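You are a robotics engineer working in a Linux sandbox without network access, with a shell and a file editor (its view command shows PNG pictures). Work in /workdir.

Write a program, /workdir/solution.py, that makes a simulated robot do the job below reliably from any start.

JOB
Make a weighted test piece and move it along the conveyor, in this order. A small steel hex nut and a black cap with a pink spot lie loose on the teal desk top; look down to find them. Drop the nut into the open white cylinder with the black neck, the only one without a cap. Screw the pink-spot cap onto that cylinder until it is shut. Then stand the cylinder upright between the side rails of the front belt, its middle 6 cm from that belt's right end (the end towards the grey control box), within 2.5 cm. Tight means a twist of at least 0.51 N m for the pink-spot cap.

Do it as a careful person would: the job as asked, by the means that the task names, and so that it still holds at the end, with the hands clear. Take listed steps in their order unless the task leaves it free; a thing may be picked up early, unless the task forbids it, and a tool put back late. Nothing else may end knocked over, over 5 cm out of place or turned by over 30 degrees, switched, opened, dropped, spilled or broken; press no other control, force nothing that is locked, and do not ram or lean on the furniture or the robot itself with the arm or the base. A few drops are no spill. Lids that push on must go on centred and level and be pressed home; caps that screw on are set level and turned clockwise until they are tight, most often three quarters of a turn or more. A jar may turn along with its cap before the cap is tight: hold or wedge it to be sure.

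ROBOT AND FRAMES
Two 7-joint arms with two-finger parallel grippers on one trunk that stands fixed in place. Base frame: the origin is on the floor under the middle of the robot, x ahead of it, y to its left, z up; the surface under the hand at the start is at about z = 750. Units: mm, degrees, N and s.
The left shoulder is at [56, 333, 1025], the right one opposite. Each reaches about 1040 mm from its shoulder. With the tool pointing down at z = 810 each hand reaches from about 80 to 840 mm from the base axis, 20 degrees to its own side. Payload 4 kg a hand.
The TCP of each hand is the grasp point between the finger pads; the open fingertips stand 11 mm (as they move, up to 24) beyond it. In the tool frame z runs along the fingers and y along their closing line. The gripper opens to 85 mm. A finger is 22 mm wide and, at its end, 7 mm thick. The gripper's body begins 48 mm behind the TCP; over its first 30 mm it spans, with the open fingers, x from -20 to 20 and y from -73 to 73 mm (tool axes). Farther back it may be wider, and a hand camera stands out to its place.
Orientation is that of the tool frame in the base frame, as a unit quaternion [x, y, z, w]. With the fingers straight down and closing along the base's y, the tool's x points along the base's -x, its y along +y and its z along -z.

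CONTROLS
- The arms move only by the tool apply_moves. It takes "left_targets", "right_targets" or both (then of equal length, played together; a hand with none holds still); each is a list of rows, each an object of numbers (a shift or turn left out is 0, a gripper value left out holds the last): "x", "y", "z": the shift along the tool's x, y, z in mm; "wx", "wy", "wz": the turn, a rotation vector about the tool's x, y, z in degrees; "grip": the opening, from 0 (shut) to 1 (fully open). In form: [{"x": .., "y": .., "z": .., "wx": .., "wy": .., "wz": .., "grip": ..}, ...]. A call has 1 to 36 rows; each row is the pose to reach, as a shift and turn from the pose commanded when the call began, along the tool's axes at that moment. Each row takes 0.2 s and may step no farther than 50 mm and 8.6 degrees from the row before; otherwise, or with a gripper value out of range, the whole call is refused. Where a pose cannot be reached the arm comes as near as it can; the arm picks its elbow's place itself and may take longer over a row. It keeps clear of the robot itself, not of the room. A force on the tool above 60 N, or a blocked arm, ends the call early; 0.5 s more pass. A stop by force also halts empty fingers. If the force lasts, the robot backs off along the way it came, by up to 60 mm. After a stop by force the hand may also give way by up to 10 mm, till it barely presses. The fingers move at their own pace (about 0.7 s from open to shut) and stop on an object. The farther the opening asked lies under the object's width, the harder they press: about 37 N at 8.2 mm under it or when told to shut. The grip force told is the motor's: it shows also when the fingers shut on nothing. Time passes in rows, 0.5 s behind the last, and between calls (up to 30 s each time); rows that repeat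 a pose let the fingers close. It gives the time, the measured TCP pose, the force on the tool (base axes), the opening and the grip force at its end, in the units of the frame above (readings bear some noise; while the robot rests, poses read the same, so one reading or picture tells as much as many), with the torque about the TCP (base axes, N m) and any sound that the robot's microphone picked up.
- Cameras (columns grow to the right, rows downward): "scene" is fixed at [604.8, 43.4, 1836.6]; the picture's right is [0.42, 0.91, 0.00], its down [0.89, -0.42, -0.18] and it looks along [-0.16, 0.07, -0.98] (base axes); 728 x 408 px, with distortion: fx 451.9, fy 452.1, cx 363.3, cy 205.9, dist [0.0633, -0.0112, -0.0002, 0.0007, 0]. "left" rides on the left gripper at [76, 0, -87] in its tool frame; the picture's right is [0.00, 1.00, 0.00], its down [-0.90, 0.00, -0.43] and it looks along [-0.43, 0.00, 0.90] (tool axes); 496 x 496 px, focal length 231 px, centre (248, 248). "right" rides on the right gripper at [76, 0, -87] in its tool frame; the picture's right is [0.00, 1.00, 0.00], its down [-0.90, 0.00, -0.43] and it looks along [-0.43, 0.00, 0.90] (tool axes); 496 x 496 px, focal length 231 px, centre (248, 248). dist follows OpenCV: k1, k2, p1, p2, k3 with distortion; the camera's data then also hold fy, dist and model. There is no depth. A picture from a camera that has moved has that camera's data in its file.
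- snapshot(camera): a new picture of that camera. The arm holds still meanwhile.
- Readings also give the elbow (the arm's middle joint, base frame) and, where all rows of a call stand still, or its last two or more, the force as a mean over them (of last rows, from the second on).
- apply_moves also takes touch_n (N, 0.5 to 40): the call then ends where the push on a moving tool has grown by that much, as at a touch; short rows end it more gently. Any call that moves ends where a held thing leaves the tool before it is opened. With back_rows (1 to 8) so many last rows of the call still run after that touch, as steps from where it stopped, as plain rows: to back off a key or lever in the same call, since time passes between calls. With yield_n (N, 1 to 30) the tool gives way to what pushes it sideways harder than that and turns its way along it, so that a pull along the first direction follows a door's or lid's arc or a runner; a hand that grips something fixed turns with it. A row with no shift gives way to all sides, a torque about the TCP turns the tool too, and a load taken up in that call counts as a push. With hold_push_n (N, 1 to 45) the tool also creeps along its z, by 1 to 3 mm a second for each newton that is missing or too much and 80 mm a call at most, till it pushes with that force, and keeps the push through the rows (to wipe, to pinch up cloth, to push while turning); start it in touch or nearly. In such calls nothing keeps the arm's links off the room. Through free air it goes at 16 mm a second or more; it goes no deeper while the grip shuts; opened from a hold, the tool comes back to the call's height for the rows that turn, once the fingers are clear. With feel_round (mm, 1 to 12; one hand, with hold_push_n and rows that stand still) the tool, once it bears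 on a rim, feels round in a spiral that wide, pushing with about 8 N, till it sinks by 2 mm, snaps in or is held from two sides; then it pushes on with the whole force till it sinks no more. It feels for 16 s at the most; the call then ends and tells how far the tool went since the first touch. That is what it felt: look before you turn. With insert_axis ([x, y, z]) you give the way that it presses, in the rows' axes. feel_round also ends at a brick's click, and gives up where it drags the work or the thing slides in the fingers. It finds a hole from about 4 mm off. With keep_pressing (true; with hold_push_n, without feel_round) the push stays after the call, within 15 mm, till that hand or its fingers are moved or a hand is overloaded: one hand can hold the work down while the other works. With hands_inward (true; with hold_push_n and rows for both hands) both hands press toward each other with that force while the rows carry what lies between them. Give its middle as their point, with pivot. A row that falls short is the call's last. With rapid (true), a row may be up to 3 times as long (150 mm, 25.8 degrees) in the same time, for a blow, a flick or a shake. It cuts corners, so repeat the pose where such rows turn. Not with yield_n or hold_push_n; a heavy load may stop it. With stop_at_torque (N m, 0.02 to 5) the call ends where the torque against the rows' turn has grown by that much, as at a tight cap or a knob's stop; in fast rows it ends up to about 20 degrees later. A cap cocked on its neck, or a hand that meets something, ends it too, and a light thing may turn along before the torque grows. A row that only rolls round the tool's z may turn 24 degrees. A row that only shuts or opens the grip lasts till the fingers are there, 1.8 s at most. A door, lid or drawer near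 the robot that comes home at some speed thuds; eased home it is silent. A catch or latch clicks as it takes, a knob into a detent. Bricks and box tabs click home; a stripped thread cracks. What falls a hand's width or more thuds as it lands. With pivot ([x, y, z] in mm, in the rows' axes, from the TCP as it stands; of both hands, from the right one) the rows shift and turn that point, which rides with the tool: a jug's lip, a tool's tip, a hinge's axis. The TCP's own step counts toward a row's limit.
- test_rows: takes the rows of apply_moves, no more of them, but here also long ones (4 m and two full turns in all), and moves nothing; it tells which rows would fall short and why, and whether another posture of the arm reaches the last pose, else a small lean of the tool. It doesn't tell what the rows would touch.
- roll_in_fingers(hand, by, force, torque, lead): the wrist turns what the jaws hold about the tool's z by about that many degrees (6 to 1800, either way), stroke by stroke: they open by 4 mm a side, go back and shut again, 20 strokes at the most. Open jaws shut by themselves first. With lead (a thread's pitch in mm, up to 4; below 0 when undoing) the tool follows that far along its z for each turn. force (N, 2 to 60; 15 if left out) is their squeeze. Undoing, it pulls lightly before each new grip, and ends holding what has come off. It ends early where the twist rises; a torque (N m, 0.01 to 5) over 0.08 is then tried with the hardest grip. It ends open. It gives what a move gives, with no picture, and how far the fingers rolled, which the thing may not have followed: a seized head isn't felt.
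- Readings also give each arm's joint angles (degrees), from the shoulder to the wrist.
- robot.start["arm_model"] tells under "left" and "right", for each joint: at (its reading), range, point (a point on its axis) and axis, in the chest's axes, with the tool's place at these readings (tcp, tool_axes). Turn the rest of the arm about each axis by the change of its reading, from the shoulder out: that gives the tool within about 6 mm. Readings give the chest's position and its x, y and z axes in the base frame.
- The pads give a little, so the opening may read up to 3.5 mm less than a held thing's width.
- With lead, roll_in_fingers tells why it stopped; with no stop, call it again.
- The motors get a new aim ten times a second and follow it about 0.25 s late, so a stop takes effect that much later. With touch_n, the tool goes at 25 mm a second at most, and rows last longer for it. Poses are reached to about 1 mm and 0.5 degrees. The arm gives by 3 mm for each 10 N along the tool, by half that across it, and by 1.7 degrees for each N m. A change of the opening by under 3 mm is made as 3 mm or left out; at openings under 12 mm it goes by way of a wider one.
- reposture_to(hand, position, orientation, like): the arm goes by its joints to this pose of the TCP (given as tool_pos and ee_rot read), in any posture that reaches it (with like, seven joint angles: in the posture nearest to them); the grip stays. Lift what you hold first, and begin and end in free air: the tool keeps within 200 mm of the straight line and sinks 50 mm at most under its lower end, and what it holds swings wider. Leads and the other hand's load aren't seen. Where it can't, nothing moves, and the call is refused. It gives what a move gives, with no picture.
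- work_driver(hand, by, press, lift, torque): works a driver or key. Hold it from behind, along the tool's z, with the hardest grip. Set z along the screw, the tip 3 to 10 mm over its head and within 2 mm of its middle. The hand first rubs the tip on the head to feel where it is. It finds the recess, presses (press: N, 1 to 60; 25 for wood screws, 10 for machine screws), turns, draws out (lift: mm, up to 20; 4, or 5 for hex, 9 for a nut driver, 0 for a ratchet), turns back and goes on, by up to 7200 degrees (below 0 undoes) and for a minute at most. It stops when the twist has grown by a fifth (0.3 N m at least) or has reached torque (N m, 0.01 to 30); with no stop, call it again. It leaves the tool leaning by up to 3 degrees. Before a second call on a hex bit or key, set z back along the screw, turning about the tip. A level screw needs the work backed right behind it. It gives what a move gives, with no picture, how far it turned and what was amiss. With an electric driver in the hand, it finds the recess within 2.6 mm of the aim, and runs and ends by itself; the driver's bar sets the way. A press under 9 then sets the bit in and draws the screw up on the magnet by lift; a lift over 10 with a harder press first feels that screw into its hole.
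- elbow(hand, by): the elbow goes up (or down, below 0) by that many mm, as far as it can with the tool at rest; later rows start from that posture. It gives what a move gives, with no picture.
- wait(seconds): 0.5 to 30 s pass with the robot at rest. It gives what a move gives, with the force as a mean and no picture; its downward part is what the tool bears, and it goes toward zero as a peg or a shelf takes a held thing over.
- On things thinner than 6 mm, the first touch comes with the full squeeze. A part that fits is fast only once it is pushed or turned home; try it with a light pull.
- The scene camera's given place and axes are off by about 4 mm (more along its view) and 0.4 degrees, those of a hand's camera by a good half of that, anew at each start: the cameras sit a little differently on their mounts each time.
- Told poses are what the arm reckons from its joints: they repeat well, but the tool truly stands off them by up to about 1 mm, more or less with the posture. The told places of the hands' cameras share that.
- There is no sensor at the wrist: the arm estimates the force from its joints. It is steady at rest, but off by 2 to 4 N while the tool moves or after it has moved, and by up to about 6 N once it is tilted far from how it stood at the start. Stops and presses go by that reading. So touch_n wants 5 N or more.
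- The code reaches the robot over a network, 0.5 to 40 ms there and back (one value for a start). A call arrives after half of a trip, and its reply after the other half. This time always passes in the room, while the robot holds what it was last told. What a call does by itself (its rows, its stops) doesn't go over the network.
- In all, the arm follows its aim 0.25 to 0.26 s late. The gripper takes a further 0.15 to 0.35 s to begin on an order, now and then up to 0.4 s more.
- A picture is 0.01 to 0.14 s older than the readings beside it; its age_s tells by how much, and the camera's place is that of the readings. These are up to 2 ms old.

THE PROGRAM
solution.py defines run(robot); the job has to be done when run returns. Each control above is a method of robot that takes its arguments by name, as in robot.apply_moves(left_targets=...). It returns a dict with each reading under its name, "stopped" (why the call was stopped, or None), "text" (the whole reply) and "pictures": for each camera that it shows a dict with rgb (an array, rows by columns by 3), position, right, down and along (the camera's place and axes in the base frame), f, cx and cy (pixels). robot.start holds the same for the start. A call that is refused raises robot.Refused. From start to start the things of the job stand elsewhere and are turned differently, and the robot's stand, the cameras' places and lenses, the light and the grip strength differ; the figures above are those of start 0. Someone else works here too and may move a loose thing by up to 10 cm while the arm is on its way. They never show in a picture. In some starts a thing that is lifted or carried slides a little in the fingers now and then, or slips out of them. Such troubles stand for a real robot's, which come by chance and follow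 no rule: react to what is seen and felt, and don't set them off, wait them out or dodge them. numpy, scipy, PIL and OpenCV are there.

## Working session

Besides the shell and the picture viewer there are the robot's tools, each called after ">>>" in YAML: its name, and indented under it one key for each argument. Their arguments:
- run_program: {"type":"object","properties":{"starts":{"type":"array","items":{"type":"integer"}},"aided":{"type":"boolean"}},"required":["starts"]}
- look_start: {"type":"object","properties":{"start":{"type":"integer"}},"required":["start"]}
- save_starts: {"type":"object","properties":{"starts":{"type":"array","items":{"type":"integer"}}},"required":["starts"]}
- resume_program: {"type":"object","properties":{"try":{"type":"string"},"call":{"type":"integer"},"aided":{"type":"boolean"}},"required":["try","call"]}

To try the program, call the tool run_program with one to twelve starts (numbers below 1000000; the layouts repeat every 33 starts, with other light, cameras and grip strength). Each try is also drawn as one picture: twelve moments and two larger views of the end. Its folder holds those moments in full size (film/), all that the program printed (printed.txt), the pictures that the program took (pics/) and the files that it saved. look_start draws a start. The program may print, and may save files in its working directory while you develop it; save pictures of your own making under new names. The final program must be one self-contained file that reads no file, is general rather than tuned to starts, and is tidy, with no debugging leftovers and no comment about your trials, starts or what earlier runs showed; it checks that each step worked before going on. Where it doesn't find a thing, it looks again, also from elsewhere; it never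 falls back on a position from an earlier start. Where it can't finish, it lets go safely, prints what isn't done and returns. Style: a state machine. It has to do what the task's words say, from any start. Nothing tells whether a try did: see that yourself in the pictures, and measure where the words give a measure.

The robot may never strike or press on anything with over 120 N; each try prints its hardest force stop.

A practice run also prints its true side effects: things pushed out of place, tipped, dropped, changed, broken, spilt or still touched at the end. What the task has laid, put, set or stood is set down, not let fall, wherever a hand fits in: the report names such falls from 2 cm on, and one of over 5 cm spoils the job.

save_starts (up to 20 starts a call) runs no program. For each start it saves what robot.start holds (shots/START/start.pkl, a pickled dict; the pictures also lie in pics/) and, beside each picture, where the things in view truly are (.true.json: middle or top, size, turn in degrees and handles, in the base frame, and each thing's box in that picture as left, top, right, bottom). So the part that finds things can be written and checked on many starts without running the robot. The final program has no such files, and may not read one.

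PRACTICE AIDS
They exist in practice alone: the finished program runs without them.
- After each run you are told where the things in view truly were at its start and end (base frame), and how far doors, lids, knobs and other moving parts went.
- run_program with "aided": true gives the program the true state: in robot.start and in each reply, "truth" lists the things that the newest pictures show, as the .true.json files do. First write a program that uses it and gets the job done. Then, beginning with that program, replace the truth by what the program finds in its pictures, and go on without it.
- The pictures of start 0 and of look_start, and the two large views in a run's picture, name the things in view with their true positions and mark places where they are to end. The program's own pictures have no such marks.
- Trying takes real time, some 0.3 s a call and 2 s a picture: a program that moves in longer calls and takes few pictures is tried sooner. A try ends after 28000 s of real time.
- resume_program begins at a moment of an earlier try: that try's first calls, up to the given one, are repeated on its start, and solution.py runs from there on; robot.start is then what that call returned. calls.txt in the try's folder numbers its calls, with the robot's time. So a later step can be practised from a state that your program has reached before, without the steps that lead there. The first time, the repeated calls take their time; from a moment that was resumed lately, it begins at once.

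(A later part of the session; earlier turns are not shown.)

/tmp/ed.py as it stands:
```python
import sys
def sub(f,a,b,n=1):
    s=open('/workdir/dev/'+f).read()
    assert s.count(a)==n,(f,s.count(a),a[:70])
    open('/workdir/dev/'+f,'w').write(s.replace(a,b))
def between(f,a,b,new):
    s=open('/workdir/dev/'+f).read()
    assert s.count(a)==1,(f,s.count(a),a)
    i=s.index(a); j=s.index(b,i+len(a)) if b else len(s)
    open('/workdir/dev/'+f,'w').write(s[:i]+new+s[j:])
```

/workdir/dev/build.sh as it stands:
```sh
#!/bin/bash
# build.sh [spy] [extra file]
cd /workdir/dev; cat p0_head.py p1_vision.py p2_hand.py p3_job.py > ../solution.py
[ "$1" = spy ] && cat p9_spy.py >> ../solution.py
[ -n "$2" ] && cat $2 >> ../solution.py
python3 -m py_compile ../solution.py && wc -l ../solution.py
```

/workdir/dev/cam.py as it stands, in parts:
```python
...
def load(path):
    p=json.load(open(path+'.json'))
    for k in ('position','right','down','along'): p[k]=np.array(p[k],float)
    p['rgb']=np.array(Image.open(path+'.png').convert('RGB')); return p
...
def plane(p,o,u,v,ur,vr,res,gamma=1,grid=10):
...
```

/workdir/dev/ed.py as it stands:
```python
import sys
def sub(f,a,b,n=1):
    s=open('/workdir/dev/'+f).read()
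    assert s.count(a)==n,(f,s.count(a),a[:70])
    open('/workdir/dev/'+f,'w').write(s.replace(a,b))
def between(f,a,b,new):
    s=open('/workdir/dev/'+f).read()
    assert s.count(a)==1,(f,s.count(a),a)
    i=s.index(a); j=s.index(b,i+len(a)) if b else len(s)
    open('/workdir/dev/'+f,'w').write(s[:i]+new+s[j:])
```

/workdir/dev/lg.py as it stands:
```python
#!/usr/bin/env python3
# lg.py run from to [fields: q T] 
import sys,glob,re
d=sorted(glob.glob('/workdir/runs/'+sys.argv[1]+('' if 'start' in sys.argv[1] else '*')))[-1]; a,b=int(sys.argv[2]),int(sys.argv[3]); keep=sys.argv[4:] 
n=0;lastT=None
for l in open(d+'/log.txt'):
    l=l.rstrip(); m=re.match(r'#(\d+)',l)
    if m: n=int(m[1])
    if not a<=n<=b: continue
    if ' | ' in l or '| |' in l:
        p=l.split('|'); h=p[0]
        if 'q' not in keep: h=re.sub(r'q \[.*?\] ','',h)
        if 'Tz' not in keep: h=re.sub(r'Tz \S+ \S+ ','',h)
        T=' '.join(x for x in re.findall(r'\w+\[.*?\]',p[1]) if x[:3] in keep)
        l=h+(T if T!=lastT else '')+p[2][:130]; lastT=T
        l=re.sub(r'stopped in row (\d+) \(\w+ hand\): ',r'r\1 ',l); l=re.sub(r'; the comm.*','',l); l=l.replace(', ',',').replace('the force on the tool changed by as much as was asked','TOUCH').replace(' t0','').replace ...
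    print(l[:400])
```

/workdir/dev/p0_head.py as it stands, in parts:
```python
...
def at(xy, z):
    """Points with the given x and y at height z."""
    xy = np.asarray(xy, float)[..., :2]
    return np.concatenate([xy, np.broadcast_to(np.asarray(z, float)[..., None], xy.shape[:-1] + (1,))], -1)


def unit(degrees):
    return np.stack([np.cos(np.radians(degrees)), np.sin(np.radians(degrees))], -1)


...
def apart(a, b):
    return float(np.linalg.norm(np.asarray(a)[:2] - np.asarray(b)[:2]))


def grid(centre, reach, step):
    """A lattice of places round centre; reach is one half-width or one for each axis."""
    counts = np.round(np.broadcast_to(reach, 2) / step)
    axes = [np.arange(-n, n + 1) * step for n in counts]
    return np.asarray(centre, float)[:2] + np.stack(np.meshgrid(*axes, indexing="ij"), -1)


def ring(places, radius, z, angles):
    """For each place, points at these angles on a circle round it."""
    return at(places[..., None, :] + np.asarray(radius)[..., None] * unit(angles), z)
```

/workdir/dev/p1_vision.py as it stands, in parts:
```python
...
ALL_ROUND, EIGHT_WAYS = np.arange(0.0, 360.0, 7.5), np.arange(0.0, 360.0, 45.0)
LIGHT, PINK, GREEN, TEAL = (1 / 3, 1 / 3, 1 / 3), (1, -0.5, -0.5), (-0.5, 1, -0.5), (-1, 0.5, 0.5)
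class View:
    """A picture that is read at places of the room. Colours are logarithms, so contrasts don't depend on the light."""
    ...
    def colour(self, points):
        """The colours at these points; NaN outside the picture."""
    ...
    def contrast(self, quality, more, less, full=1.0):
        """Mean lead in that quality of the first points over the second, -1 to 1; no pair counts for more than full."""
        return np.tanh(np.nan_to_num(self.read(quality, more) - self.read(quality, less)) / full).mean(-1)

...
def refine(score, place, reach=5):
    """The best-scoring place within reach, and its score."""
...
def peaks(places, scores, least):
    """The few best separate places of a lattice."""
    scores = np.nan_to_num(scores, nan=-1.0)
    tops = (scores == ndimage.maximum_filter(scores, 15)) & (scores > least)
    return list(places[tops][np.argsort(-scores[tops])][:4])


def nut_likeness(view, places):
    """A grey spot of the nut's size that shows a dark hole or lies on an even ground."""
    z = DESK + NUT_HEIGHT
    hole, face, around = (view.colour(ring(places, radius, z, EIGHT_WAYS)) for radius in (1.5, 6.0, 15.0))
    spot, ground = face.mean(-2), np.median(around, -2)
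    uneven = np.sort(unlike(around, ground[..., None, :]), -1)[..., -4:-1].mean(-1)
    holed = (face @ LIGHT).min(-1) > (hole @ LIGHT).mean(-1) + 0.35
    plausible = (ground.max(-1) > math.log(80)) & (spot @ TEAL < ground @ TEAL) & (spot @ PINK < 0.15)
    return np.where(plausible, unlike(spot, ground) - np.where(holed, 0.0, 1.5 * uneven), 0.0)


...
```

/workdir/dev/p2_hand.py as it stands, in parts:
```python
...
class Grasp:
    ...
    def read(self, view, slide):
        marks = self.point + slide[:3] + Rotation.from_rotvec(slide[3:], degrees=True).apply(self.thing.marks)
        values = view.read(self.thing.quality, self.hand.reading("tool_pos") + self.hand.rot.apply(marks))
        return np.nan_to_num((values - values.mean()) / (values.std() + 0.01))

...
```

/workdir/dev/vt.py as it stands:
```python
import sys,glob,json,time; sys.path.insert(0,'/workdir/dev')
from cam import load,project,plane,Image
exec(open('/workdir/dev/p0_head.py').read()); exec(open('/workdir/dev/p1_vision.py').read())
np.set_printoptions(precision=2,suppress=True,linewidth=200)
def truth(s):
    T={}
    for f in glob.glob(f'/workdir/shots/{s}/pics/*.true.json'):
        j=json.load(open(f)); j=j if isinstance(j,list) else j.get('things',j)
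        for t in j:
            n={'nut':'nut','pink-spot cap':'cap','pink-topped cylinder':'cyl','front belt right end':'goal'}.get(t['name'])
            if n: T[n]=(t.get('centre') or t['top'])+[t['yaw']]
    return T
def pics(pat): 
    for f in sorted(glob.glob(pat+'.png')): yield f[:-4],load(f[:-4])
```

>>> run_program:
  starts: [19,21,22,23,24,25,26]
  aided: true

```text
start 19: the program ran to its end; ended at 215 s after 120 calls; force stops 0; side effects: none; picture: runs/022_start19/film.png
truly, at the start (base frame, mm): nut middle [341.0, 11.0, 754.0], turned 87.0 degrees; pink-topped cylinder middle [600.0, 339.0, 864.0], turned -90.0 degrees; front belt right end top [598.0, -80.0, 829.0], turned -90.0 degrees; pink-spot cap middle [420.0, -20.0, 756.0], turned -90.0 degrees; front drive wheel middle [590.0, -116.0, 801.0], turned to 0.0 degrees (shut 0.0, open 360.0); front idler wheel middle [591.0, 359.0, 801.0], turned to 0.0 degrees (shut 0.0, open 360.0); sensor lead middle [584.0, -128.0, 759.0]; front belt selector middle [496.0, -322.0, 802.0], turned to 0.0 degrees (shut -45.0, open 45.0); speed table note middle [519.0, -221.0, 751.0], its own corners [[466.0, -171.0, 750.0], [466.0, -271.0, 750.0], [571.0, -271.0, 750.0], [571.0, -171.0, 750.0]], 100% lying open
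truly, at the end (base frame, mm): nut middle [595.0, -76.0, 837.0], turned 65.0 degrees; pink-topped cylinder middle [599.0, -78.0, 864.0], turned -177.0 degrees; front belt right end top [598.0, -80.0, 829.0], turned -90.0 degrees; pink-spot cap middle [599.0, -78.0, 896.0], turned -14.0 degrees; front drive wheel middle [590.0, -116.0, 801.0], turned to 0.0 degrees (shut 0.0, open 360.0); sensor lead middle [584.0, -128.0, 759.0]; control lead middle [679.0, -137.0, 788.0]; power switch middle [559.0, -310.0, 796.0], turned to 11.0 degrees (shut -11.0, open 11.0); speed table note middle [519.0, -221.0, 751.0], its own corners [[466.0, -171.0, 750.0], [466.0, -271.0, 750.0], [571.0, -271.0, 750.0], [571.0, -171.0, 750.0]], 100% lying open; pin note middle [611.0, -211.0, 750.0], its own corners [[587.0, -170.0, 750.0], [606.0, -258.0, 750.0], [636.0, -251.0, 750.0], [617.0, -163.0, 750.0]], 100% lying open; front belt selector middle [496.0, -322.0, 802.0], turned to 0.0 degrees (shut -45.0, open 45.0); front idler wheel middle [591.0, 359.0, 801.0], turned to 0.0 degrees (shut 0.0, open 360.0); rear belt selector middle [496.0, -388.0, 802.0], turned to 0.0 degrees (shut -45.0, open 45.0); wiring list middle [757.0, -206.0, 750.0], turned -87.0 degrees; rear drive wheel middle [843.0, -104.0, 801.0], turned to 0.0 degrees (shut 0.0, open 360.0); jog button middle [559.0, -435.0, 794.0], slid to -0.0 (shut 0.0, open 3.0)
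truly, parts that move: front drive wheel turns from 0 (shut) to 360 (open) degrees: 0 at the start, 0 to 0 on the way, 0 at the end; front idler wheel turns from 0 (shut) to 360 (open) degrees: 0 at the start, 0 to 0 on the way, 0 at the end; front belt selector turns from -45 (shut) to 45 (open) degrees: 0 at the start, 0 to 0 on the way, 0 at the end; power switch turns from -11 (shut) to 11 (open) degrees: 11 at the start, 11 to 11 on the way, 11 at the end; rear belt selector turns from -45 (shut) to 45 (open) degrees: 0 at the start, 0 to 0 on the way, 0 at the end; jog button slides from 0 (shut) to 3 (open) mm: -0 at the start, -0 to -0 on the way, -0 at the end; rear drive wheel turns from 0 (shut) to 360 (open) degrees: 0 at the start, 0 to 0 on the way, 0 at the end; mode dial turns from 0 (shut) to 60 (open) degrees: 0 at the start, 0 to 0 on the way, 0 at the end
The test piece is made and stands at the belt's right end.

start 21: the program ran to its end; ended at 212 s after 121 calls; force stops 0; side effects: none; picture: runs/022_start21/film.png
truly, at the start (base frame, mm): nut middle [491.0, -25.0, 754.0], turned -153.0 degrees; pink-topped cylinder middle [650.0, 289.0, 864.0], turned -90.0 degrees; front belt right end top [648.0, -130.0, 829.0], turned -90.0 degrees; pink-spot cap middle [470.0, -70.0, 756.0], turned -90.0 degrees
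truly, at the end (base frame, mm): pink-topped cylinder middle [646.0, -129.0, 864.0], turned -118.0 degrees; pink-spot cap middle [646.0, -129.0, 896.0], turned 87.0 degrees; front drive wheel middle [640.0, -166.0, 801.0], turned to 0.0 degrees (shut 0.0, open 360.0); sensor lead middle [634.0, -178.0, 759.0]; control lead middle [729.0, -187.0, 788.0]; speed table note middle [569.0, -271.0, 751.0], its own corners [[516.0, -221.0, 750.0], [516.0, -321.0, 750.0], [621.0, -321.0, 750.0], [621.0, -221.0, 750.0]], 100% lying open; pin note middle [661.0, -261.0, 750.0], its own corners [[637.0, -220.0, 750.0], [656.0, -308.0, 750.0], [686.0, -301.0, 750.0], [667.0, -213.0, 750.0]], 100% lying open; rear belt selector middle [546.0, -438.0, 802.0], turned to 0.0 degrees (shut -45.0, open 45.0); wiring list middle [807.0, -256.0, 750.0], turned -87.0 degrees; rear drive wheel middle [893.0, -154.0, 801.0], turned to 0.0 degrees (shut 0.0, open 360.0); front idler wheel middle [641.0, 309.0, 801.0], turned to 0.0 degrees (shut 0.0, open 360.0); jog button middle [609.0, -485.0, 794.0], slid to -0.0 (shut 0.0, open 3.0); mains cord middle [725.0, -428.0, 757.0]; speed dial middle [546.0, -504.0, 802.0], turned to 90.0 degrees (shut 0.0, open 180.0); reset button middle [609.0, -520.0, 794.0], slid to -0.0 (shut 0.0, open 3.0); black laptop middle [803.0, -428.0, 760.0], turned -80.0 degrees
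truly, parts that move: front idler wheel turns from 0 (shut) to 360 (open) degrees: 0 at the start, 0 to 0 on the way, 0 at the end; front drive wheel turns from 0 (shut) to 360 (open) degrees: 0 at the start, 0 to 0 on the way, 0 at the end; power switch turns from -11 (shut) to 11 (open) degrees: 11 at the start, 11 to 11 on the way, 11 at the end; front belt selector turns from -45 (shut) to 45 (open) degrees: 0 at the start, 0 to 0 on the way, 0 at the end; rear belt selector turns from -45 (shut) to 45 (open) degrees: 0 at the start, 0 to 0 on the way, 0 at the end; jog button slides from 0 (shut) to 3 (open) mm: -0 at the start, -0 to -0 on the way, -0 at the end; rear drive wheel turns from 0 (shut) to 360 (open) degrees: 0 at the start, 0 to 0 on the way, 0 at the end; mode dial turns from 0 (shut) to 60 (open) degrees: 0 at the start, 0 to 0 on the way, 0 at the end
The test piece is made and stands at the belt's right end.

start 22: the program ran to its end; ended at 229 s after 126 calls; force stops 0; side effects: none; picture: runs/022_start22/film.png
truly, at the start (base frame, mm): nut middle [337.0, -297.0, 754.0], turned 141.0 degrees; pink-topped cylinder middle [600.0, 239.0, 864.0], turned -90.0 degrees; front belt right end top [598.0, -180.0, 829.0], turned -90.0 degrees; pink-spot cap middle [420.0, -120.0, 756.0], turned -90.0 degrees; front drive wheel middle [590.0, -216.0, 801.0], turned to 0.0 degrees (shut 0.0, open 360.0)
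truly, at the end (base frame, mm): nut middle [595.0, -180.0, 837.0], turned -178.0 degrees; pink-topped cylinder middle [595.0, -180.0, 864.0], turned -117.0 degrees; pink-spot cap middle [595.0, -180.0, 896.0], turned 64.0 degrees; front drive wheel middle [590.0, -216.0, 801.0], turned to 0.0 degrees (shut 0.0, open 360.0); sensor lead middle [584.0, -228.0, 759.0]; control lead middle [679.0, -237.0, 788.0]; speed table note middle [519.0, -321.0, 751.0], its own corners [[466.0, -271.0, 750.0], [466.0, -371.0, 750.0], [571.0, -371.0, 750.0], [571.0, -271.0, 750.0]], 100% lying open; pin note middle [611.0, -311.0, 750.0], its own corners [[587.0, -270.0, 750.0], [606.0, -358.0, 750.0], [636.0, -351.0, 750.0], [617.0, -263.0, 750.0]], 100% lying open; front belt selector middle [496.0, -422.0, 802.0], turned to 0.0 degrees (shut -45.0, open 45.0); rear belt selector middle [496.0, -488.0, 802.0], turned to 0.0 degrees (shut -45.0, open 45.0); wiring list middle [757.0, -306.0, 750.0], turned -87.0 degrees; rear drive wheel middle [843.0, -204.0, 801.0], turned to 0.0 degrees (shut 0.0, open 360.0); front idler wheel middle [591.0, 259.0, 801.0], turned to 0.0 degrees (shut 0.0, open 360.0); jog button middle [559.0, -535.0, 794.0], slid to -0.0 (shut 0.0, open 3.0); mains cord middle [674.0, -478.0, 757.0]; speed dial middle [496.0, -554.0, 802.0], turned to 90.0 degrees (shut 0.0, open 180.0)
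truly, parts that move: front drive wheel turns from 0 (shut) to 360 (open) degrees: 0 at the start, 0 to 0 on the way, 0 at the end; front idler wheel turns from 0 (shut) to 360 (open) degrees: 0 at the start, 0 to 0 on the way, 0 at the end; power switch turns from -11 (shut) to 11 (open) degrees: 11 at the start, 11 to 11 on the way, 11 at the end; front belt selector turns from -45 (shut) to 45 (open) degrees: 0 at the start, 0 to 0 on the way, 0 at the end; rear belt selector turns from -45 (shut) to 45 (open) degrees: 0 at the start, 0 to 0 on the way, 0 at the end; jog button slides from 0 (shut) to 3 (open) mm: -0 at the start, -0 to -0 on the way, -0 at the end; rear drive wheel turns from 0 (shut) to 360 (open) degrees: 0 at the start, 0 to 0 on the way, 0 at the end; mode dial turns from 0 (shut) to 60 (open) degrees: 0 at the start, 0 to 0 on the way, 0 at the end
Trouble while picking up: the nut isn't where it was seen.
The test piece is made and stands at the belt's right end.

start 23: the program ran to its end; ended at 206 s after 116 calls; force stops 0; side effects: none; picture: runs/022_start23/film.png
truly, at the start (base frame, mm): nut middle [301.0, -60.0, 754.0], turned 28.0 degrees; pink-topped cylinder middle [600.0, 289.0, 864.0], turned -90.0 degrees; front belt right end top [598.0, -130.0, 829.0], turned -90.0 degrees; pink-spot cap middle [420.0, -70.0, 756.0], turned -90.0 degrees; front idler wheel middle [591.0, 309.0, 801.0], turned to 0.0 degrees (shut 0.0, open 360.0); front drive wheel middle [590.0, -166.0, 801.0], turned to 0.0 degrees (shut 0.0, open 360.0)
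truly, at the end (base frame, mm): pink-topped cylinder middle [597.0, -127.0, 864.0], turned -114.0 degrees; front belt right end top [598.0, -130.0, 829.0], turned -90.0 degrees; pink-spot cap middle [597.0, -127.0, 896.0], turned 61.0 degrees; front drive wheel middle [590.0, -166.0, 801.0], turned to 0.0 degrees (shut 0.0, open 360.0); sensor lead middle [584.0, -178.0, 759.0]; control lead middle [679.0, -187.0, 788.0]; speed table note middle [519.0, -271.0, 751.0], its own corners [[466.0, -221.0, 750.0], [466.0, -321.0, 750.0], [571.0, -321.0, 750.0], [571.0, -221.0, 750.0]], 100% lying open; pin note middle [611.0, -261.0, 750.0], its own corners [[587.0, -220.0, 750.0], [606.0, -308.0, 750.0], [636.0, -301.0, 750.0], [617.0, -213.0, 750.0]], 100% lying open; front belt selector middle [496.0, -372.0, 802.0], turned to 0.0 degrees (shut -45.0, open 45.0); rear belt selector middle [496.0, -438.0, 802.0], turned to 0.0 degrees (shut -45.0, open 45.0); front idler wheel middle [591.0, 309.0, 801.0], turned to 0.0 degrees (shut 0.0, open 360.0); wiring list middle [757.0, -256.0, 750.0], turned -87.0 degrees; rear drive wheel middle [843.0, -154.0, 801.0], turned to 0.0 degrees (shut 0.0, open 360.0); mains cord middle [675.0, -428.0, 757.0]; black laptop middle [753.0, -428.0, 760.0], turned -80.0 degrees; laptop lid middle [886.0, -404.0, 885.0], turned to 100.9 degrees (shut 0.0, open 135.0)
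truly, parts that move: front idler wheel turns from 0 (shut) to 360 (open) degrees: 0 at the start, 0 to 0 on the way, 0 at the end; front drive wheel turns from 0 (shut) to 360 (open) degrees: 0 at the start, 0 to 0 on the way, 0 at the end; power switch turns from -11 (shut) to 11 (open) degrees: 11 at the start, 11 to 11 on the way, 11 at the end; front belt selector turns from -45 (shut) to 45 (open) degrees: 0 at the start, 0 to 0 on the way, 0 at the end; rear belt selector turns from -45 (shut) to 45 (open) degrees: 0 at the start, 0 to 0 on the way, 0 at the end; jog button slides from 0 (shut) to 3 (open) mm: -0 at the start, -0 to -0 on the way, -0 at the end; rear drive wheel turns from 0 (shut) to 360 (open) degrees: 0 at the start, 0 to 0 on the way, 0 at the end; mode dial turns from 0 (shut) to 60 (open) degrees: 0 at the start, 0 to 0 on the way, 0 at the end
The test piece is made and stands at the belt's right end.

start 24: the program ran to its end; ended at 238 s after 144 calls; force stops 0; side effects: none; picture: runs/022_start24/film.png
truly, at the start (base frame, mm): nut middle [286.0, -170.0, 754.0], turned -159.0 degrees; pink-topped cylinder middle [599.0, 239.0, 864.0], turned -90.0 degrees; front belt right end top [598.0, -180.0, 829.0], turned -90.0 degrees; front idler wheel middle [591.0, 259.0, 801.0], turned to 0.0 degrees (shut 0.0, open 360.0); pink-spot cap middle [420.0, -120.0, 756.0], turned -90.0 degrees
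truly, at the end (base frame, mm): nut middle [599.0, -176.0, 837.0], turned -63.0 degrees; pink-topped cylinder middle [598.0, -177.0, 864.0], turned -116.0 degrees; front belt right end top [598.0, -180.0, 829.0], turned -90.0 degrees; pink-spot cap middle [598.0, -177.0, 896.0], turned 59.0 degrees; front drive wheel middle [591.0, -216.0, 801.0], turned to 0.0 degrees (shut 0.0, open 360.0); sensor lead middle [584.0, -228.0, 759.0]; control lead middle [679.0, -237.0, 788.0]; speed table note middle [519.0, -321.0, 751.0], its own corners [[467.0, -271.0, 750.0], [466.0, -371.0, 750.0], [571.0, -371.0, 750.0], [572.0, -271.0, 750.0]], 100% lying open; pin note middle [612.0, -311.0, 750.0], its own corners [[587.0, -270.0, 750.0], [606.0, -358.0, 750.0], [636.0, -351.0, 750.0], [617.0, -263.0, 750.0]], 100% lying open; wiring list middle [757.0, -305.0, 750.0], turned -87.0 degrees; rear drive wheel middle [843.0, -204.0, 801.0], turned to 0.0 degrees (shut 0.0, open 360.0); front idler wheel middle [591.0, 259.0, 801.0], turned to 0.0 degrees (shut 0.0, open 360.0); mains cord middle [675.0, -478.0, 757.0]; black laptop middle [753.0, -478.0, 760.0], turned -80.0 degrees; laptop lid middle [886.0, -454.0, 885.0], turned to 100.9 degrees (shut 0.0, open 135.0); sealed antistatic sachet middle [887.0, -304.0, 753.0], turned -81.0 degrees
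truly, parts that move: front idler wheel turns from 0 (shut) to 360 (open) degrees: 0 at the start, 0 to 0 on the way, 0 at the end; front drive wheel turns from 0 (shut) to 360 (open) degrees: 0 at the start, 0 to 0 on the way, 0 at the end; power switch turns from -11 (shut) to 11 (open) degrees: 11 at the start, 11 to 11 on the way, 11 at the end; front belt selector turns from -45 (shut) to 45 (open) degrees: 0 at the start, 0 to 0 on the way, 0 at the end; rear belt selector turns from -45 (shut) to 45 (open) degrees: 0 at the start, 0 to 0 on the way, 0 at the end; jog button slides from 0 (shut) to 3 (open) mm: -0 at the start, -0 to -0 on the way, -0 at the end; rear drive wheel turns from 0 (shut) to 360 (open) degrees: 0 at the start, 0 to 0 on the way, 0 at the end; rear idler wheel turns from 0 (shut) to 360 (open) degrees: 0 at the start, 0 to 0 on the way, 0 at the end
Trouble while bringing to the cylinder: stopped in row 10 (left hand): the held thing left the tool; the commanded pose is now the measured one.
Trouble while bringing to the cylinder: stopped in row 8 (left hand): the held thing left the tool; the commanded pose is now the measured one.
The test piece is made and stands at the belt's right end.

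start 25: the program ran to its end; ended at 220 s after 120 calls; force stops 0; side effects: none; picture: runs/022_start25/film.png
truly, at the start (base frame, mm): nut middle [334.0, -220.0, 754.0], turned -104.0 degrees; pink-topped cylinder middle [600.0, 339.0, 864.0], turned -90.0 degrees; front belt right end top [598.0, -80.0, 829.0], turned -90.0 degrees; front drive wheel middle [590.0, -116.0, 801.0], turned to 0.0 degrees (shut 0.0, open 360.0); front belt selector middle [496.0, -322.0, 802.0], turned to 0.0 degrees (shut -45.0, open 45.0); pink-spot cap middle [420.0, -20.0, 756.0], turned -90.0 degrees; sensor lead middle [584.0, -128.0, 759.0]; speed table note middle [519.0, -221.0, 751.0], its own corners [[466.0, -171.0, 750.0], [466.0, -271.0, 750.0], [571.0, -271.0, 750.0], [571.0, -171.0, 750.0]], 100% lying open; power switch middle [559.0, -310.0, 796.0], turned to 11.0 degrees (shut -11.0, open 11.0); control lead middle [679.0, -137.0, 788.0]; pin note middle [611.0, -211.0, 750.0], its own corners [[587.0, -170.0, 750.0], [606.0, -258.0, 750.0], [636.0, -251.0, 750.0], [617.0, -163.0, 750.0]], 100% lying open; rear belt selector middle [496.0, -388.0, 802.0], turned to 0.0 degrees (shut -45.0, open 45.0)
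truly, at the end (base frame, mm): nut middle [594.0, -78.0, 837.0], turned -141.0 degrees; pink-topped cylinder middle [596.0, -79.0, 864.0], turned -176.0 degrees; pink-spot cap middle [596.0, -79.0, 896.0], turned -9.0 degrees; front drive wheel middle [590.0, -116.0, 801.0], turned to 0.0 degrees (shut 0.0, open 360.0); sensor lead middle [584.0, -128.0, 759.0]; control lead middle [679.0, -137.0, 788.0]; speed table note middle [519.0, -221.0, 751.0], its own corners [[466.0, -171.0, 750.0], [466.0, -271.0, 750.0], [571.0, -271.0, 750.0], [571.0, -171.0, 750.0]], 100% lying open; pin note middle [611.0, -211.0, 750.0], its own corners [[587.0, -170.0, 750.0], [606.0, -258.0, 750.0], [636.0, -251.0, 750.0], [617.0, -163.0, 750.0]], 100% lying open; front idler wheel middle [591.0, 359.0, 801.0], turned to 0.0 degrees (shut 0.0, open 360.0); wiring list middle [757.0, -206.0, 750.0], turned -87.0 degrees; rear drive wheel middle [843.0, -104.0, 801.0], turned to 0.0 degrees (shut 0.0, open 360.0); mains cord middle [675.0, -378.0, 757.0]; speed dial middle [496.0, -454.0, 802.0], turned to 90.0 degrees (shut 0.0, open 180.0); black laptop middle [753.0, -378.0, 760.0], turned -80.0 degrees; laptop lid middle [886.0, -354.0, 885.0], turned to 100.9 degrees (shut 0.0, open 135.0); sealed antistatic sachet middle [886.0, -204.0, 753.0], turned -81.0 degrees
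truly, parts that move: front drive wheel turns from 0 (shut) to 360 (open) degrees: 0 at the start, 0 to 0 on the way, 0 at the end; front belt selector turns from -45 (shut) to 45 (open) degrees: 0 at the start, 0 to 0 on the way, 0 at the end; power switch turns from -11 (shut) to 11 (open) degrees: 11 at the start, 11 to 11 on the way, 11 at the end; rear belt selector turns from -45 (shut) to 45 (open) degrees: 0 at the start, 0 to 0 on the way, 0 at the end; jog button slides from 0 (shut) to 3 (open) mm: -0 at the start, -0 to -0 on the way, -0 at the end; laptop lid turns from 0 (shut) to 135 (open) degrees: 100.9 at the start, 100.9 to 100.9 on the way, 100.9 at the end; front idler wheel turns from 0 (shut) to 360 (open) degrees: 0 at the start, 0 to 0 on the way, 0 at the end; speed dial turns from 0 (shut) to 180 (open) degrees: 90 at the start, 90 to 90 on the way, 90 at the end
The test piece is made and stands at the belt's right end.

start 26: the program ran to its end; ended at 233 s after 135 calls; force stops 0; side effects: none; picture: runs/022_start26/film.png
truly, at the start (base frame, mm): nut middle [358.0, -138.0, 754.0], turned 64.0 degrees; pink-topped cylinder middle [600.0, 339.0, 864.0], turned -90.0 degrees; front belt right end top [598.0, -80.0, 829.0], turned -90.0 degrees; pink-spot cap middle [420.0, -20.0, 756.0], turned -90.0 degrees; front drive wheel middle [590.0, -116.0, 801.0], turned to 0.0 degrees (shut 0.0, open 360.0); front idler wheel middle [591.0, 359.0, 801.0], turned to 0.0 degrees (shut 0.0, open 360.0)
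truly, at the end (base frame, mm): nut middle [597.0, -78.0, 837.0], turned 145.0 degrees; pink-topped cylinder middle [598.0, -79.0, 864.0], turned -146.0 degrees; front belt right end top [598.0, -80.0, 829.0], turned -90.0 degrees; pink-spot cap middle [598.0, -79.0, 896.0], turned 22.0 degrees; front drive wheel middle [590.0, -116.0, 801.0], turned to 0.0 degrees (shut 0.0, open 360.0); sensor lead middle [584.0, -128.0, 759.0]; control lead middle [679.0, -137.0, 788.0]; power switch middle [559.0, -310.0, 796.0], turned to 11.0 degrees (shut -11.0, open 11.0); speed table note middle [519.0, -221.0, 751.0], its own corners [[466.0, -171.0, 750.0], [466.0, -271.0, 750.0], [571.0, -271.0, 750.0], [571.0, -171.0, 750.0]], 100% lying open; pin note middle [611.0, -211.0, 750.0], its own corners [[587.0, -170.0, 750.0], [606.0, -258.0, 750.0], [636.0, -251.0, 750.0], [617.0, -163.0, 750.0]], 100% lying open; front belt selector middle [496.0, -322.0, 802.0], turned to 0.0 degrees (shut -45.0, open 45.0); front idler wheel middle [591.0, 359.0, 801.0], turned to 0.0 degrees (shut 0.0, open 360.0); rear belt selector middle [496.0, -388.0, 802.0], turned to 0.0 degrees (shut -45.0, open 45.0); wiring list middle [757.0, -206.0, 750.0], turned -87.0 degrees; rear drive wheel middle [843.0, -104.0, 801.0], turned to 0.0 degrees (shut 0.0, open 360.0); jog button middle [559.0, -435.0, 794.0], slid to -0.0 (shut 0.0, open 3.0)
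truly, parts that move: front drive wheel turns from 0 (shut) to 360 (open) degrees: 0 at the start, 0 to 0 on the way, 0 at the end; front idler wheel turns from 0 (shut) to 360 (open) degrees: 0 at the start, 0 to 0 on the way, 0 at the end; power switch turns from -11 (shut) to 11 (open) degrees: 11 at the start, 11 to 11 on the way, 11 at the end; front belt selector turns from -45 (shut) to 45 (open) degrees: 0 at the start, 0 to 0 on the way, 0 at the end; rear belt selector turns from -45 (shut) to 45 (open) degrees: 0 at the start, 0 to 0 on the way, 0 at the end; laptop lid turns from 0 (shut) to 135 (open) degrees: 100.9 at the start, 100.9 to 100.9 on the way, 100.9 at the end; jog button slides from 0 (shut) to 3 (open) mm: -0 at the start, -0 to -0 on the way, -0 at the end; rear drive wheel turns from 0 (shut) to 360 (open) degrees: 0 at the start, 0 to 0 on the way, 0 at the end
Trouble while bringing to the cylinder: stopped in row 12 (left hand): the held thing left the tool; the commanded pose is now the measured one.
The test piece is made and stands at the belt's right end.
```

```bash
cd /workdir; dev/sum.py 022 | sed -E 's/sight [^;]*; //; s/; pink_top.*//; s/END.*REL/REL/; s/^ drop.*->/ drop/' | grep -v "^ set" | tr '\n' ' ' | sed 's/== /\n/g'; echo; grep -h -B1 "left the tool" runs/022*/log.txt | grep -v PRINT | sed -E 's/ F \[.*q \[[^]]*\]//; s/cyl\[.*//' ; dev/lg.py 022_start22 26 36 nut | cut -c1-120
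```

```text
022_start19 nut_glint 0.36 1.86 ; slide [0.4,0.0,0.28,0.0,0.0,0.0] [-2.01,-0.95,0.38,0.0,-1.2,2.57] ; turn_cap 0.11 0.13 -0.06 0.55 0.68 1.05   drop [598, 336, 837, 153, 0] [600, 339, 864, -90, 0]   REL 263 [598.0, -80.0, 829.0, -90.0, 0] [599.0, -78.0, 864.0, -177.0, 0] 
022_start21 nut_glint 0.34 1.69 ; slide [-1.15,0.0,-0.8,0.0,0.0,0.0] [-1.61,1.38,2.05,0.0,-1.71,-0.17] ; turn_cap -0.01 0.06 0.2 0.55 1.05   drop [659, 287, 841, -99, 90] [650, 289, 864, -90, 0]   REL 263 [648.0, -130.0, 829.0, -90.0, 0] [646.0, -129.0, 864.0, -118.0, 0] 
022_start22 nut_glint 0.2 1.75 ; slide [-0.18,0.0,-0.13,0.0,0.0,0.0] [-1.67,-0.03,4.95,0.0,-0.03,-10.86] ; turn_cap 0.06 0.12 -0.04 0.55 1.0   drop [599, 239, 837, -149, 0] [600, 239, 864, -90, 0]   REL 268 [598.0, -180.0, 829.0, -90.0, 0] [595.0, -180.0, 864.0, -117.0, 0] 
022_start23 nut_glint 0.45 2.22 ; slide [0.21,0.0,0.15,0.0,0.0,0.0] [-1.98,-0.89,1.93,0.0,-1.59,-0.53] ; turn_cap -0.05 0.08 0.13 0.55 0.83   drop [602, 290, 841, 91, 90] [600, 289, 864, -90, 0]   REL 263 [598.0, -130.0, 829.0, -90.0, 0] [597.0, -127.0, 864.0, -114.0, 0] 
022_start24 nut_glint 0.41 1.97 ; slide [-0.23,0.0,-0.16,0.0,0.0,0.0] [0.29,-0.98,0.63,0.0,-0.28,0.04] ; turn_cap 0.05 0.05 -0.14 0.55 1.05   drop [600, 240, 837, -41, 0] [599, 239, 864, -90, 0]   REL 263 [598.0, -180.0, 829.0, -90.0, 0] [598.0, -177.0, 864.0, -116.0, 0] 
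022_start25 nut_glint 0.41 1.84 ; slide [0.28,0.0,0.19,0.0,0.0,0.0] [-1.81,-1.07,1.65,0.0,-0.3,0.15] ; turn_cap 0.06 0.04 0.18 0.55 0.65 0.92   drop [599, 337, 837, -55, 0] [600, 339, 864, -90, 0]   REL 262 [598.0, -80.0, 829.0, -90.0, 0] [596.0, -79.0, 864.0, -176.0, 0] 
022_start26 nut_glint 0.34 1.96 ; slide [1.35,0.0,0.94,0.0,0.0,0.0] [1.67,-1.08,-1.27,0.0,2.41,2.21] ; turn_cap -0.04 -0.16 0.02 0.55 0.43 1.05   drop [598, 338, 837, -159, 0] [600, 339, 864, -90, 0]   REL 270 [598.0, -80.0, 829.0, -90.0, 0] [598.0, -79.0, 864.0, -146.0, 0] 
#37 56.1 pick aL [285.2, -170.8, 770.6] y144 t0 | nut[286, -171, 774, -156, 0] cap[420, -120, 756, -90, 0] 
#38 58.8 bring aL [428.6, 199.6, 769.6] y205 t-0 | nut[419, 174, 754, -100, 0] cap[420, -120, 756, -90, 0] 
--
#52 75.2 pick aL [416.7, 173.5, 770.2] y140 t-0 | nut[418, 173, 774, -99, 0] cap[420, -120, 756, -90, 0] 
#53 77.0 bring aL [427.4, 195.7, 769.7] y195 t0 | nut[425, 187, 754, -66, 0] cap[420, -120, 756, -90, 0] 
--
#37 55.1 pick aL [356.7, -136.9, 769.9] y123 t0 | nut[358, -138, 774, 63, 0] cap[420, -20, 756, -90, 0] 
#38 58.2 bring aL [427.8, 298.8, 770.3] y205 t-0 | nut[420, 262, 754, 136, 0] cap[420, -20, 756, -90, 0] 
#26 SNAP d10_search_scene
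#27 44.4 pick aL [429.0,196.7,990.8] y205 F [0,0,0] o 85.2 0 nut[337,-297,754,141,0]
#28 47.8 pick rL [419.5,480.3,1047.1] y202 F [0,0,1] o 85.2 0 
#29 50.9 pick aR [337.3,-304.2,811.9] y185 t-4 F [0,-1,1] o 85.2 0 
#30 SNAP d11_pick_right
#31 52.1 pick aR [336.4,-296.8,799.8] y202 t-3 F [-1,-1,-1] o 36.0 0 nut[292,-294,754,142,0]
#32 53.0 pick aR [335.4,-297.5,769.6] y201 t-4 F [1,-1,0] o 36.0 0 nut[244,-291,754,146,0]
#33 SNAP d12_pick_right
PRINT Trouble while picking up: the nut isn't where it was seen.
#34 54.7 search aR [335.2,-298.5,990.6] y201 t-3 F [-1,0,-2] o 36.0 0 
#35 56.0 search rR [340.3,-297.5,1047.2] y187 F [0,-3,-3] o 36.0 0 
#36 SNAP d13_search_right
```

```bash
cd /workdir; cat > dev/t_leads.py <<'E'
exec(open('/workdir/dev/vt.py').read())
import collections
true=collections.defaultdict(list)
for pat in sys.argv[1:]:
 for f,p in pics('/workdir/runs/'+pat):
    j=json.load(open(f+'.json')); th=j.get('thing'); T=j['T']
    if th not in T or j.get('belt_end') is None: continue
    if 'opening' in j and (4<j['opening']<30 or 36.7<j['opening']<38): continue
    v=View(p,np.array(j.get('shift',0.))); t=np.array(T[th][:2]); like,fit=(nut_likeness,fit_nut) if th=='nut' else (cap_likeness,fit_cap)
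    close='pick' in f
    places=grid(j['place'],120,2) if close else grid((410,-80),(240,540),2)
    sc=like(v,places)*((places-j['belt_end'])@unit(j['heading']-90)<-85)
    ps=peaks(places,sc,0.2); hit=[q for q in ps if apart(q,t)<18]
    true[th,close,'scene' in f].append(float(like(v,hit[0])) if hit else 0)
    if not hit: print('MISS',f[14:],th,t)
    for q in ps:
        if apart(q,t)>=18 and (not close or fit(v,q)): print('FALSE',f[14:],th,q-j['belt_end'],'%.2f'%like(v,q),'vs %.2f'%true[th,close,'scene' in f][-1])
for k,v in true.items(): print(k,len(v),np.sort(v)[:8])
E
python3 dev/t_leads.py '0[12][0289]*/d*_search_*' '0[12][0289]*/d*_pick_*' 2>&1 | tail -40
```

```text
FALSE 019_start4/d13_search_left nut [-184.78  101.83] 0.44 vs 0.83
FALSE 019_start6/d09_search_scene nut [-161.44  624.11] 0.25 vs 0.65
FALSE 020_start13/d13_search_left nut [-180.41   99.92] 0.30 vs 0.74
FALSE 020_start14/d09_search_scene nut [-216.78  464.63] 0.35 vs 0.68
FALSE 022_start22/d10_search_scene nut [-184.34  443.16] 0.26 vs 0.59
FALSE 022_start24/d14_search_left nut [-185.98   98.98] 0.41 vs 0.79
FALSE 022_start25/d10_search_scene nut [-144.2   418.07] 0.27 vs 0.49
FALSE 022_start26/d10_search_scene nut [-281.93  572.21] 0.25 vs 0.57
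FALSE 019_start6/d10_pick_left nut [-187.44  106.11] 0.34 vs 0.81
FALSE 019_start6/d10_pick_left nut [-123.44  172.11] 0.30 vs 0.81
FALSE 020_start18/d10_pick_left nut [-185.63  102.76] 0.48 vs 0.72
MISS 022_start22/d12_pick_right nut [ 244. -291.]
('nut', False, True) 21 [0.35 0.37 0.46 0.49 0.55 0.55 0.57 0.58]
('cap', False, True) 21 [0.52 0.57 0.59 0.59 0.59 0.62 0.62 0.62]
('nut', False, False) 7 [0.63 0.7  0.71 0.74 0.79 0.79 0.83]
('nut', True, False) 67 [0.   0.46 0.51 0.55 0.55 0.55 0.55 0.55]
('cap', True, False) 44 [0.55 0.62 0.62 0.63 0.64 0.65 0.65 0.66]
```

```bash
cd /workdir; cat > /tmp/t.py <<'E'
exec(open('/workdir/dev/vt.py').read())
tiles=[]
for n,q in [('019_start4/d13_search_left',(-184.8,101.8)),('019_start6/d10_pick_left',(-187.4,106.1)),('019_start6/d10_pick_left',(-123.4,172.1)),('020_start18/d10_pick_left',(-185.6,102.8)),('020_start14/d09_search_scene',(-216.8,464.6)),('022_start22/d10_search_scene',None),('022_start25/d10_search_scene',None)]:
    p=load('/workdir/runs/'+n); v=View(p,np.array(p.get('shift',0.))); q=np.array(p['T']['nut'][:2]) if q is None else np.array(q)+p['belt_end']; p['position']=v.eye
    if n.endswith('scene'): q,_=refine(lambda P:nut_likeness(v,P),q,12)
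    tiles.append(plane(p,at(q,758),(1,0,0),(0,1,0),(-30,30),(-30,30),0.3,grid=0))
    hole, face, around = (v.colour(ring(q, r, 758, EIGHT_WAYS)) for r in (1.5, 6.0, 15.0))
    print(n,np.exp(face.mean(0))-25,np.exp(np.median(around,0))-25,(around@PINK).max().round(2),'face light',np.sort(face@LIGHT)[[0,1,4,7]],refine(lambda P: v.contrast(LIGHT, ring(P, 5.7, 755.5, ALL_ROUND), ring(P, 2.8, 755.5, ALL_ROUND)),q)[1])
Image.fromarray(np.hstack(tiles)).save('/tmp/m.png')
E
python3 /tmp/t.py
```

```text
019_start4/d13_search_left [ 98.89 103.54 111.98] [ 63.16 129.87 142.17] 0.34 face light [4.46 4.68 4.97 5.12] 0.39614343643188477
019_start6/d10_pick_left [95.49 92.19 98.12] [ 59.01 101.81 101.05] 0.34 face light [4.52 4.73 4.81 4.93] 0.3539586067199707
019_start6/d10_pick_left [ 97.34 100.99 102.6 ] [ 29.54 100.17 136.85] -0.02 face light [4.43 4.5  5.09 5.2 ] 0.2518906891345978
020_start18/d10_pick_left [73.65 79.32 87.68] [ 44.   106.39 118.36] 0.33 face light [4.4  4.43 4.72 4.97] 0.35950079560279846
020_start14/d09_search_scene [54.53 55.28 53.38] [46.63 79.65 87.2 ] 0.01 face light [4.17 4.21 4.31 4.81] 0.5446646213531494
022_start22/d10_search_scene [207.07 214.91 218.47] [ 50.33 106.1  137.89] -0.56 face light [5.29 5.38 5.54 5.6 ] 0.8694300651550293
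022_start25/d10_search_scene [217.29 226.01 232.84] [ 66.08 118.69 150.8 ] -0.39 face light [5.39 5.45 5.55 5.6 ] 0.7219839096069336
```

View /tmp/m.png

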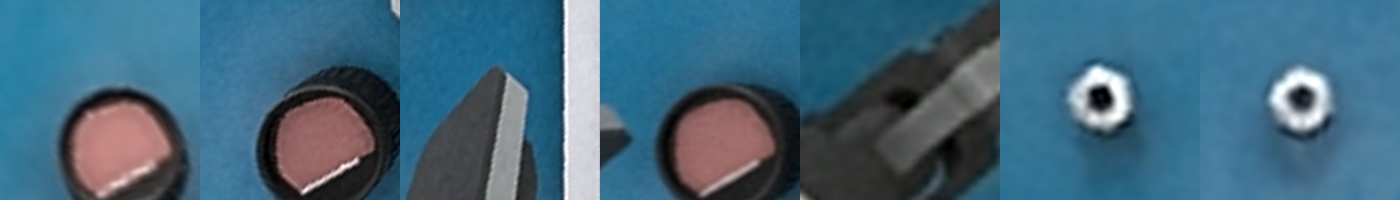

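```bash
cd /workdir; cat > /tmp/e5.py <<'E'
exec(open('/workdir/dev/ed.py').read())
sub('p1_vision.py','[..., -4:-1].mean(-1)','[..., -2]')
sub('p1_vision.py','holed = (face @ LIGHT).min(-1) > (hole @ LIGHT).mean(-1) + 0.35','holed = (face @ LIGHT).min(-1) > np.maximum((hole @ LIGHT).mean(-1) + 0.35, ground @ LIGHT - 0.1)')
sub('p1_vision.py','1.5 * uneven','1.2 * uneven')
E
python3 /tmp/e5.py; python3 dev/t_leads.py '0[12][02689]*/d*_search_*' '0[12][02689]*/d*_pick_*' 2>&1 | tail -40; dev/build.sh spy
```

```text
FALSE 019_start6/d09_search_scene nut [-141.44  606.11] 0.23 vs 0.65
FALSE 022_start26/d10_search_scene nut [-281.93  572.21] 0.25 vs 0.57
MISS 022_start22/d12_pick_right nut [ 244. -291.]
('nut', False, True) 23 [0.35 0.37 0.46 0.49 0.55 0.55 0.57 0.58]
('cap', False, True) 22 [0.52 0.57 0.59 0.59 0.59 0.62 0.62 0.62]
('nut', False, False) 7 [0.63 0.7  0.71 0.74 0.79 0.79 0.83]
('nut', True, False) 71 [0.   0.46 0.51 0.55 0.55 0.55 0.55 0.55]
('cap', True, False) 46 [0.55 0.62 0.62 0.63 0.64 0.65 0.65 0.66]
997 ../solution.py
```

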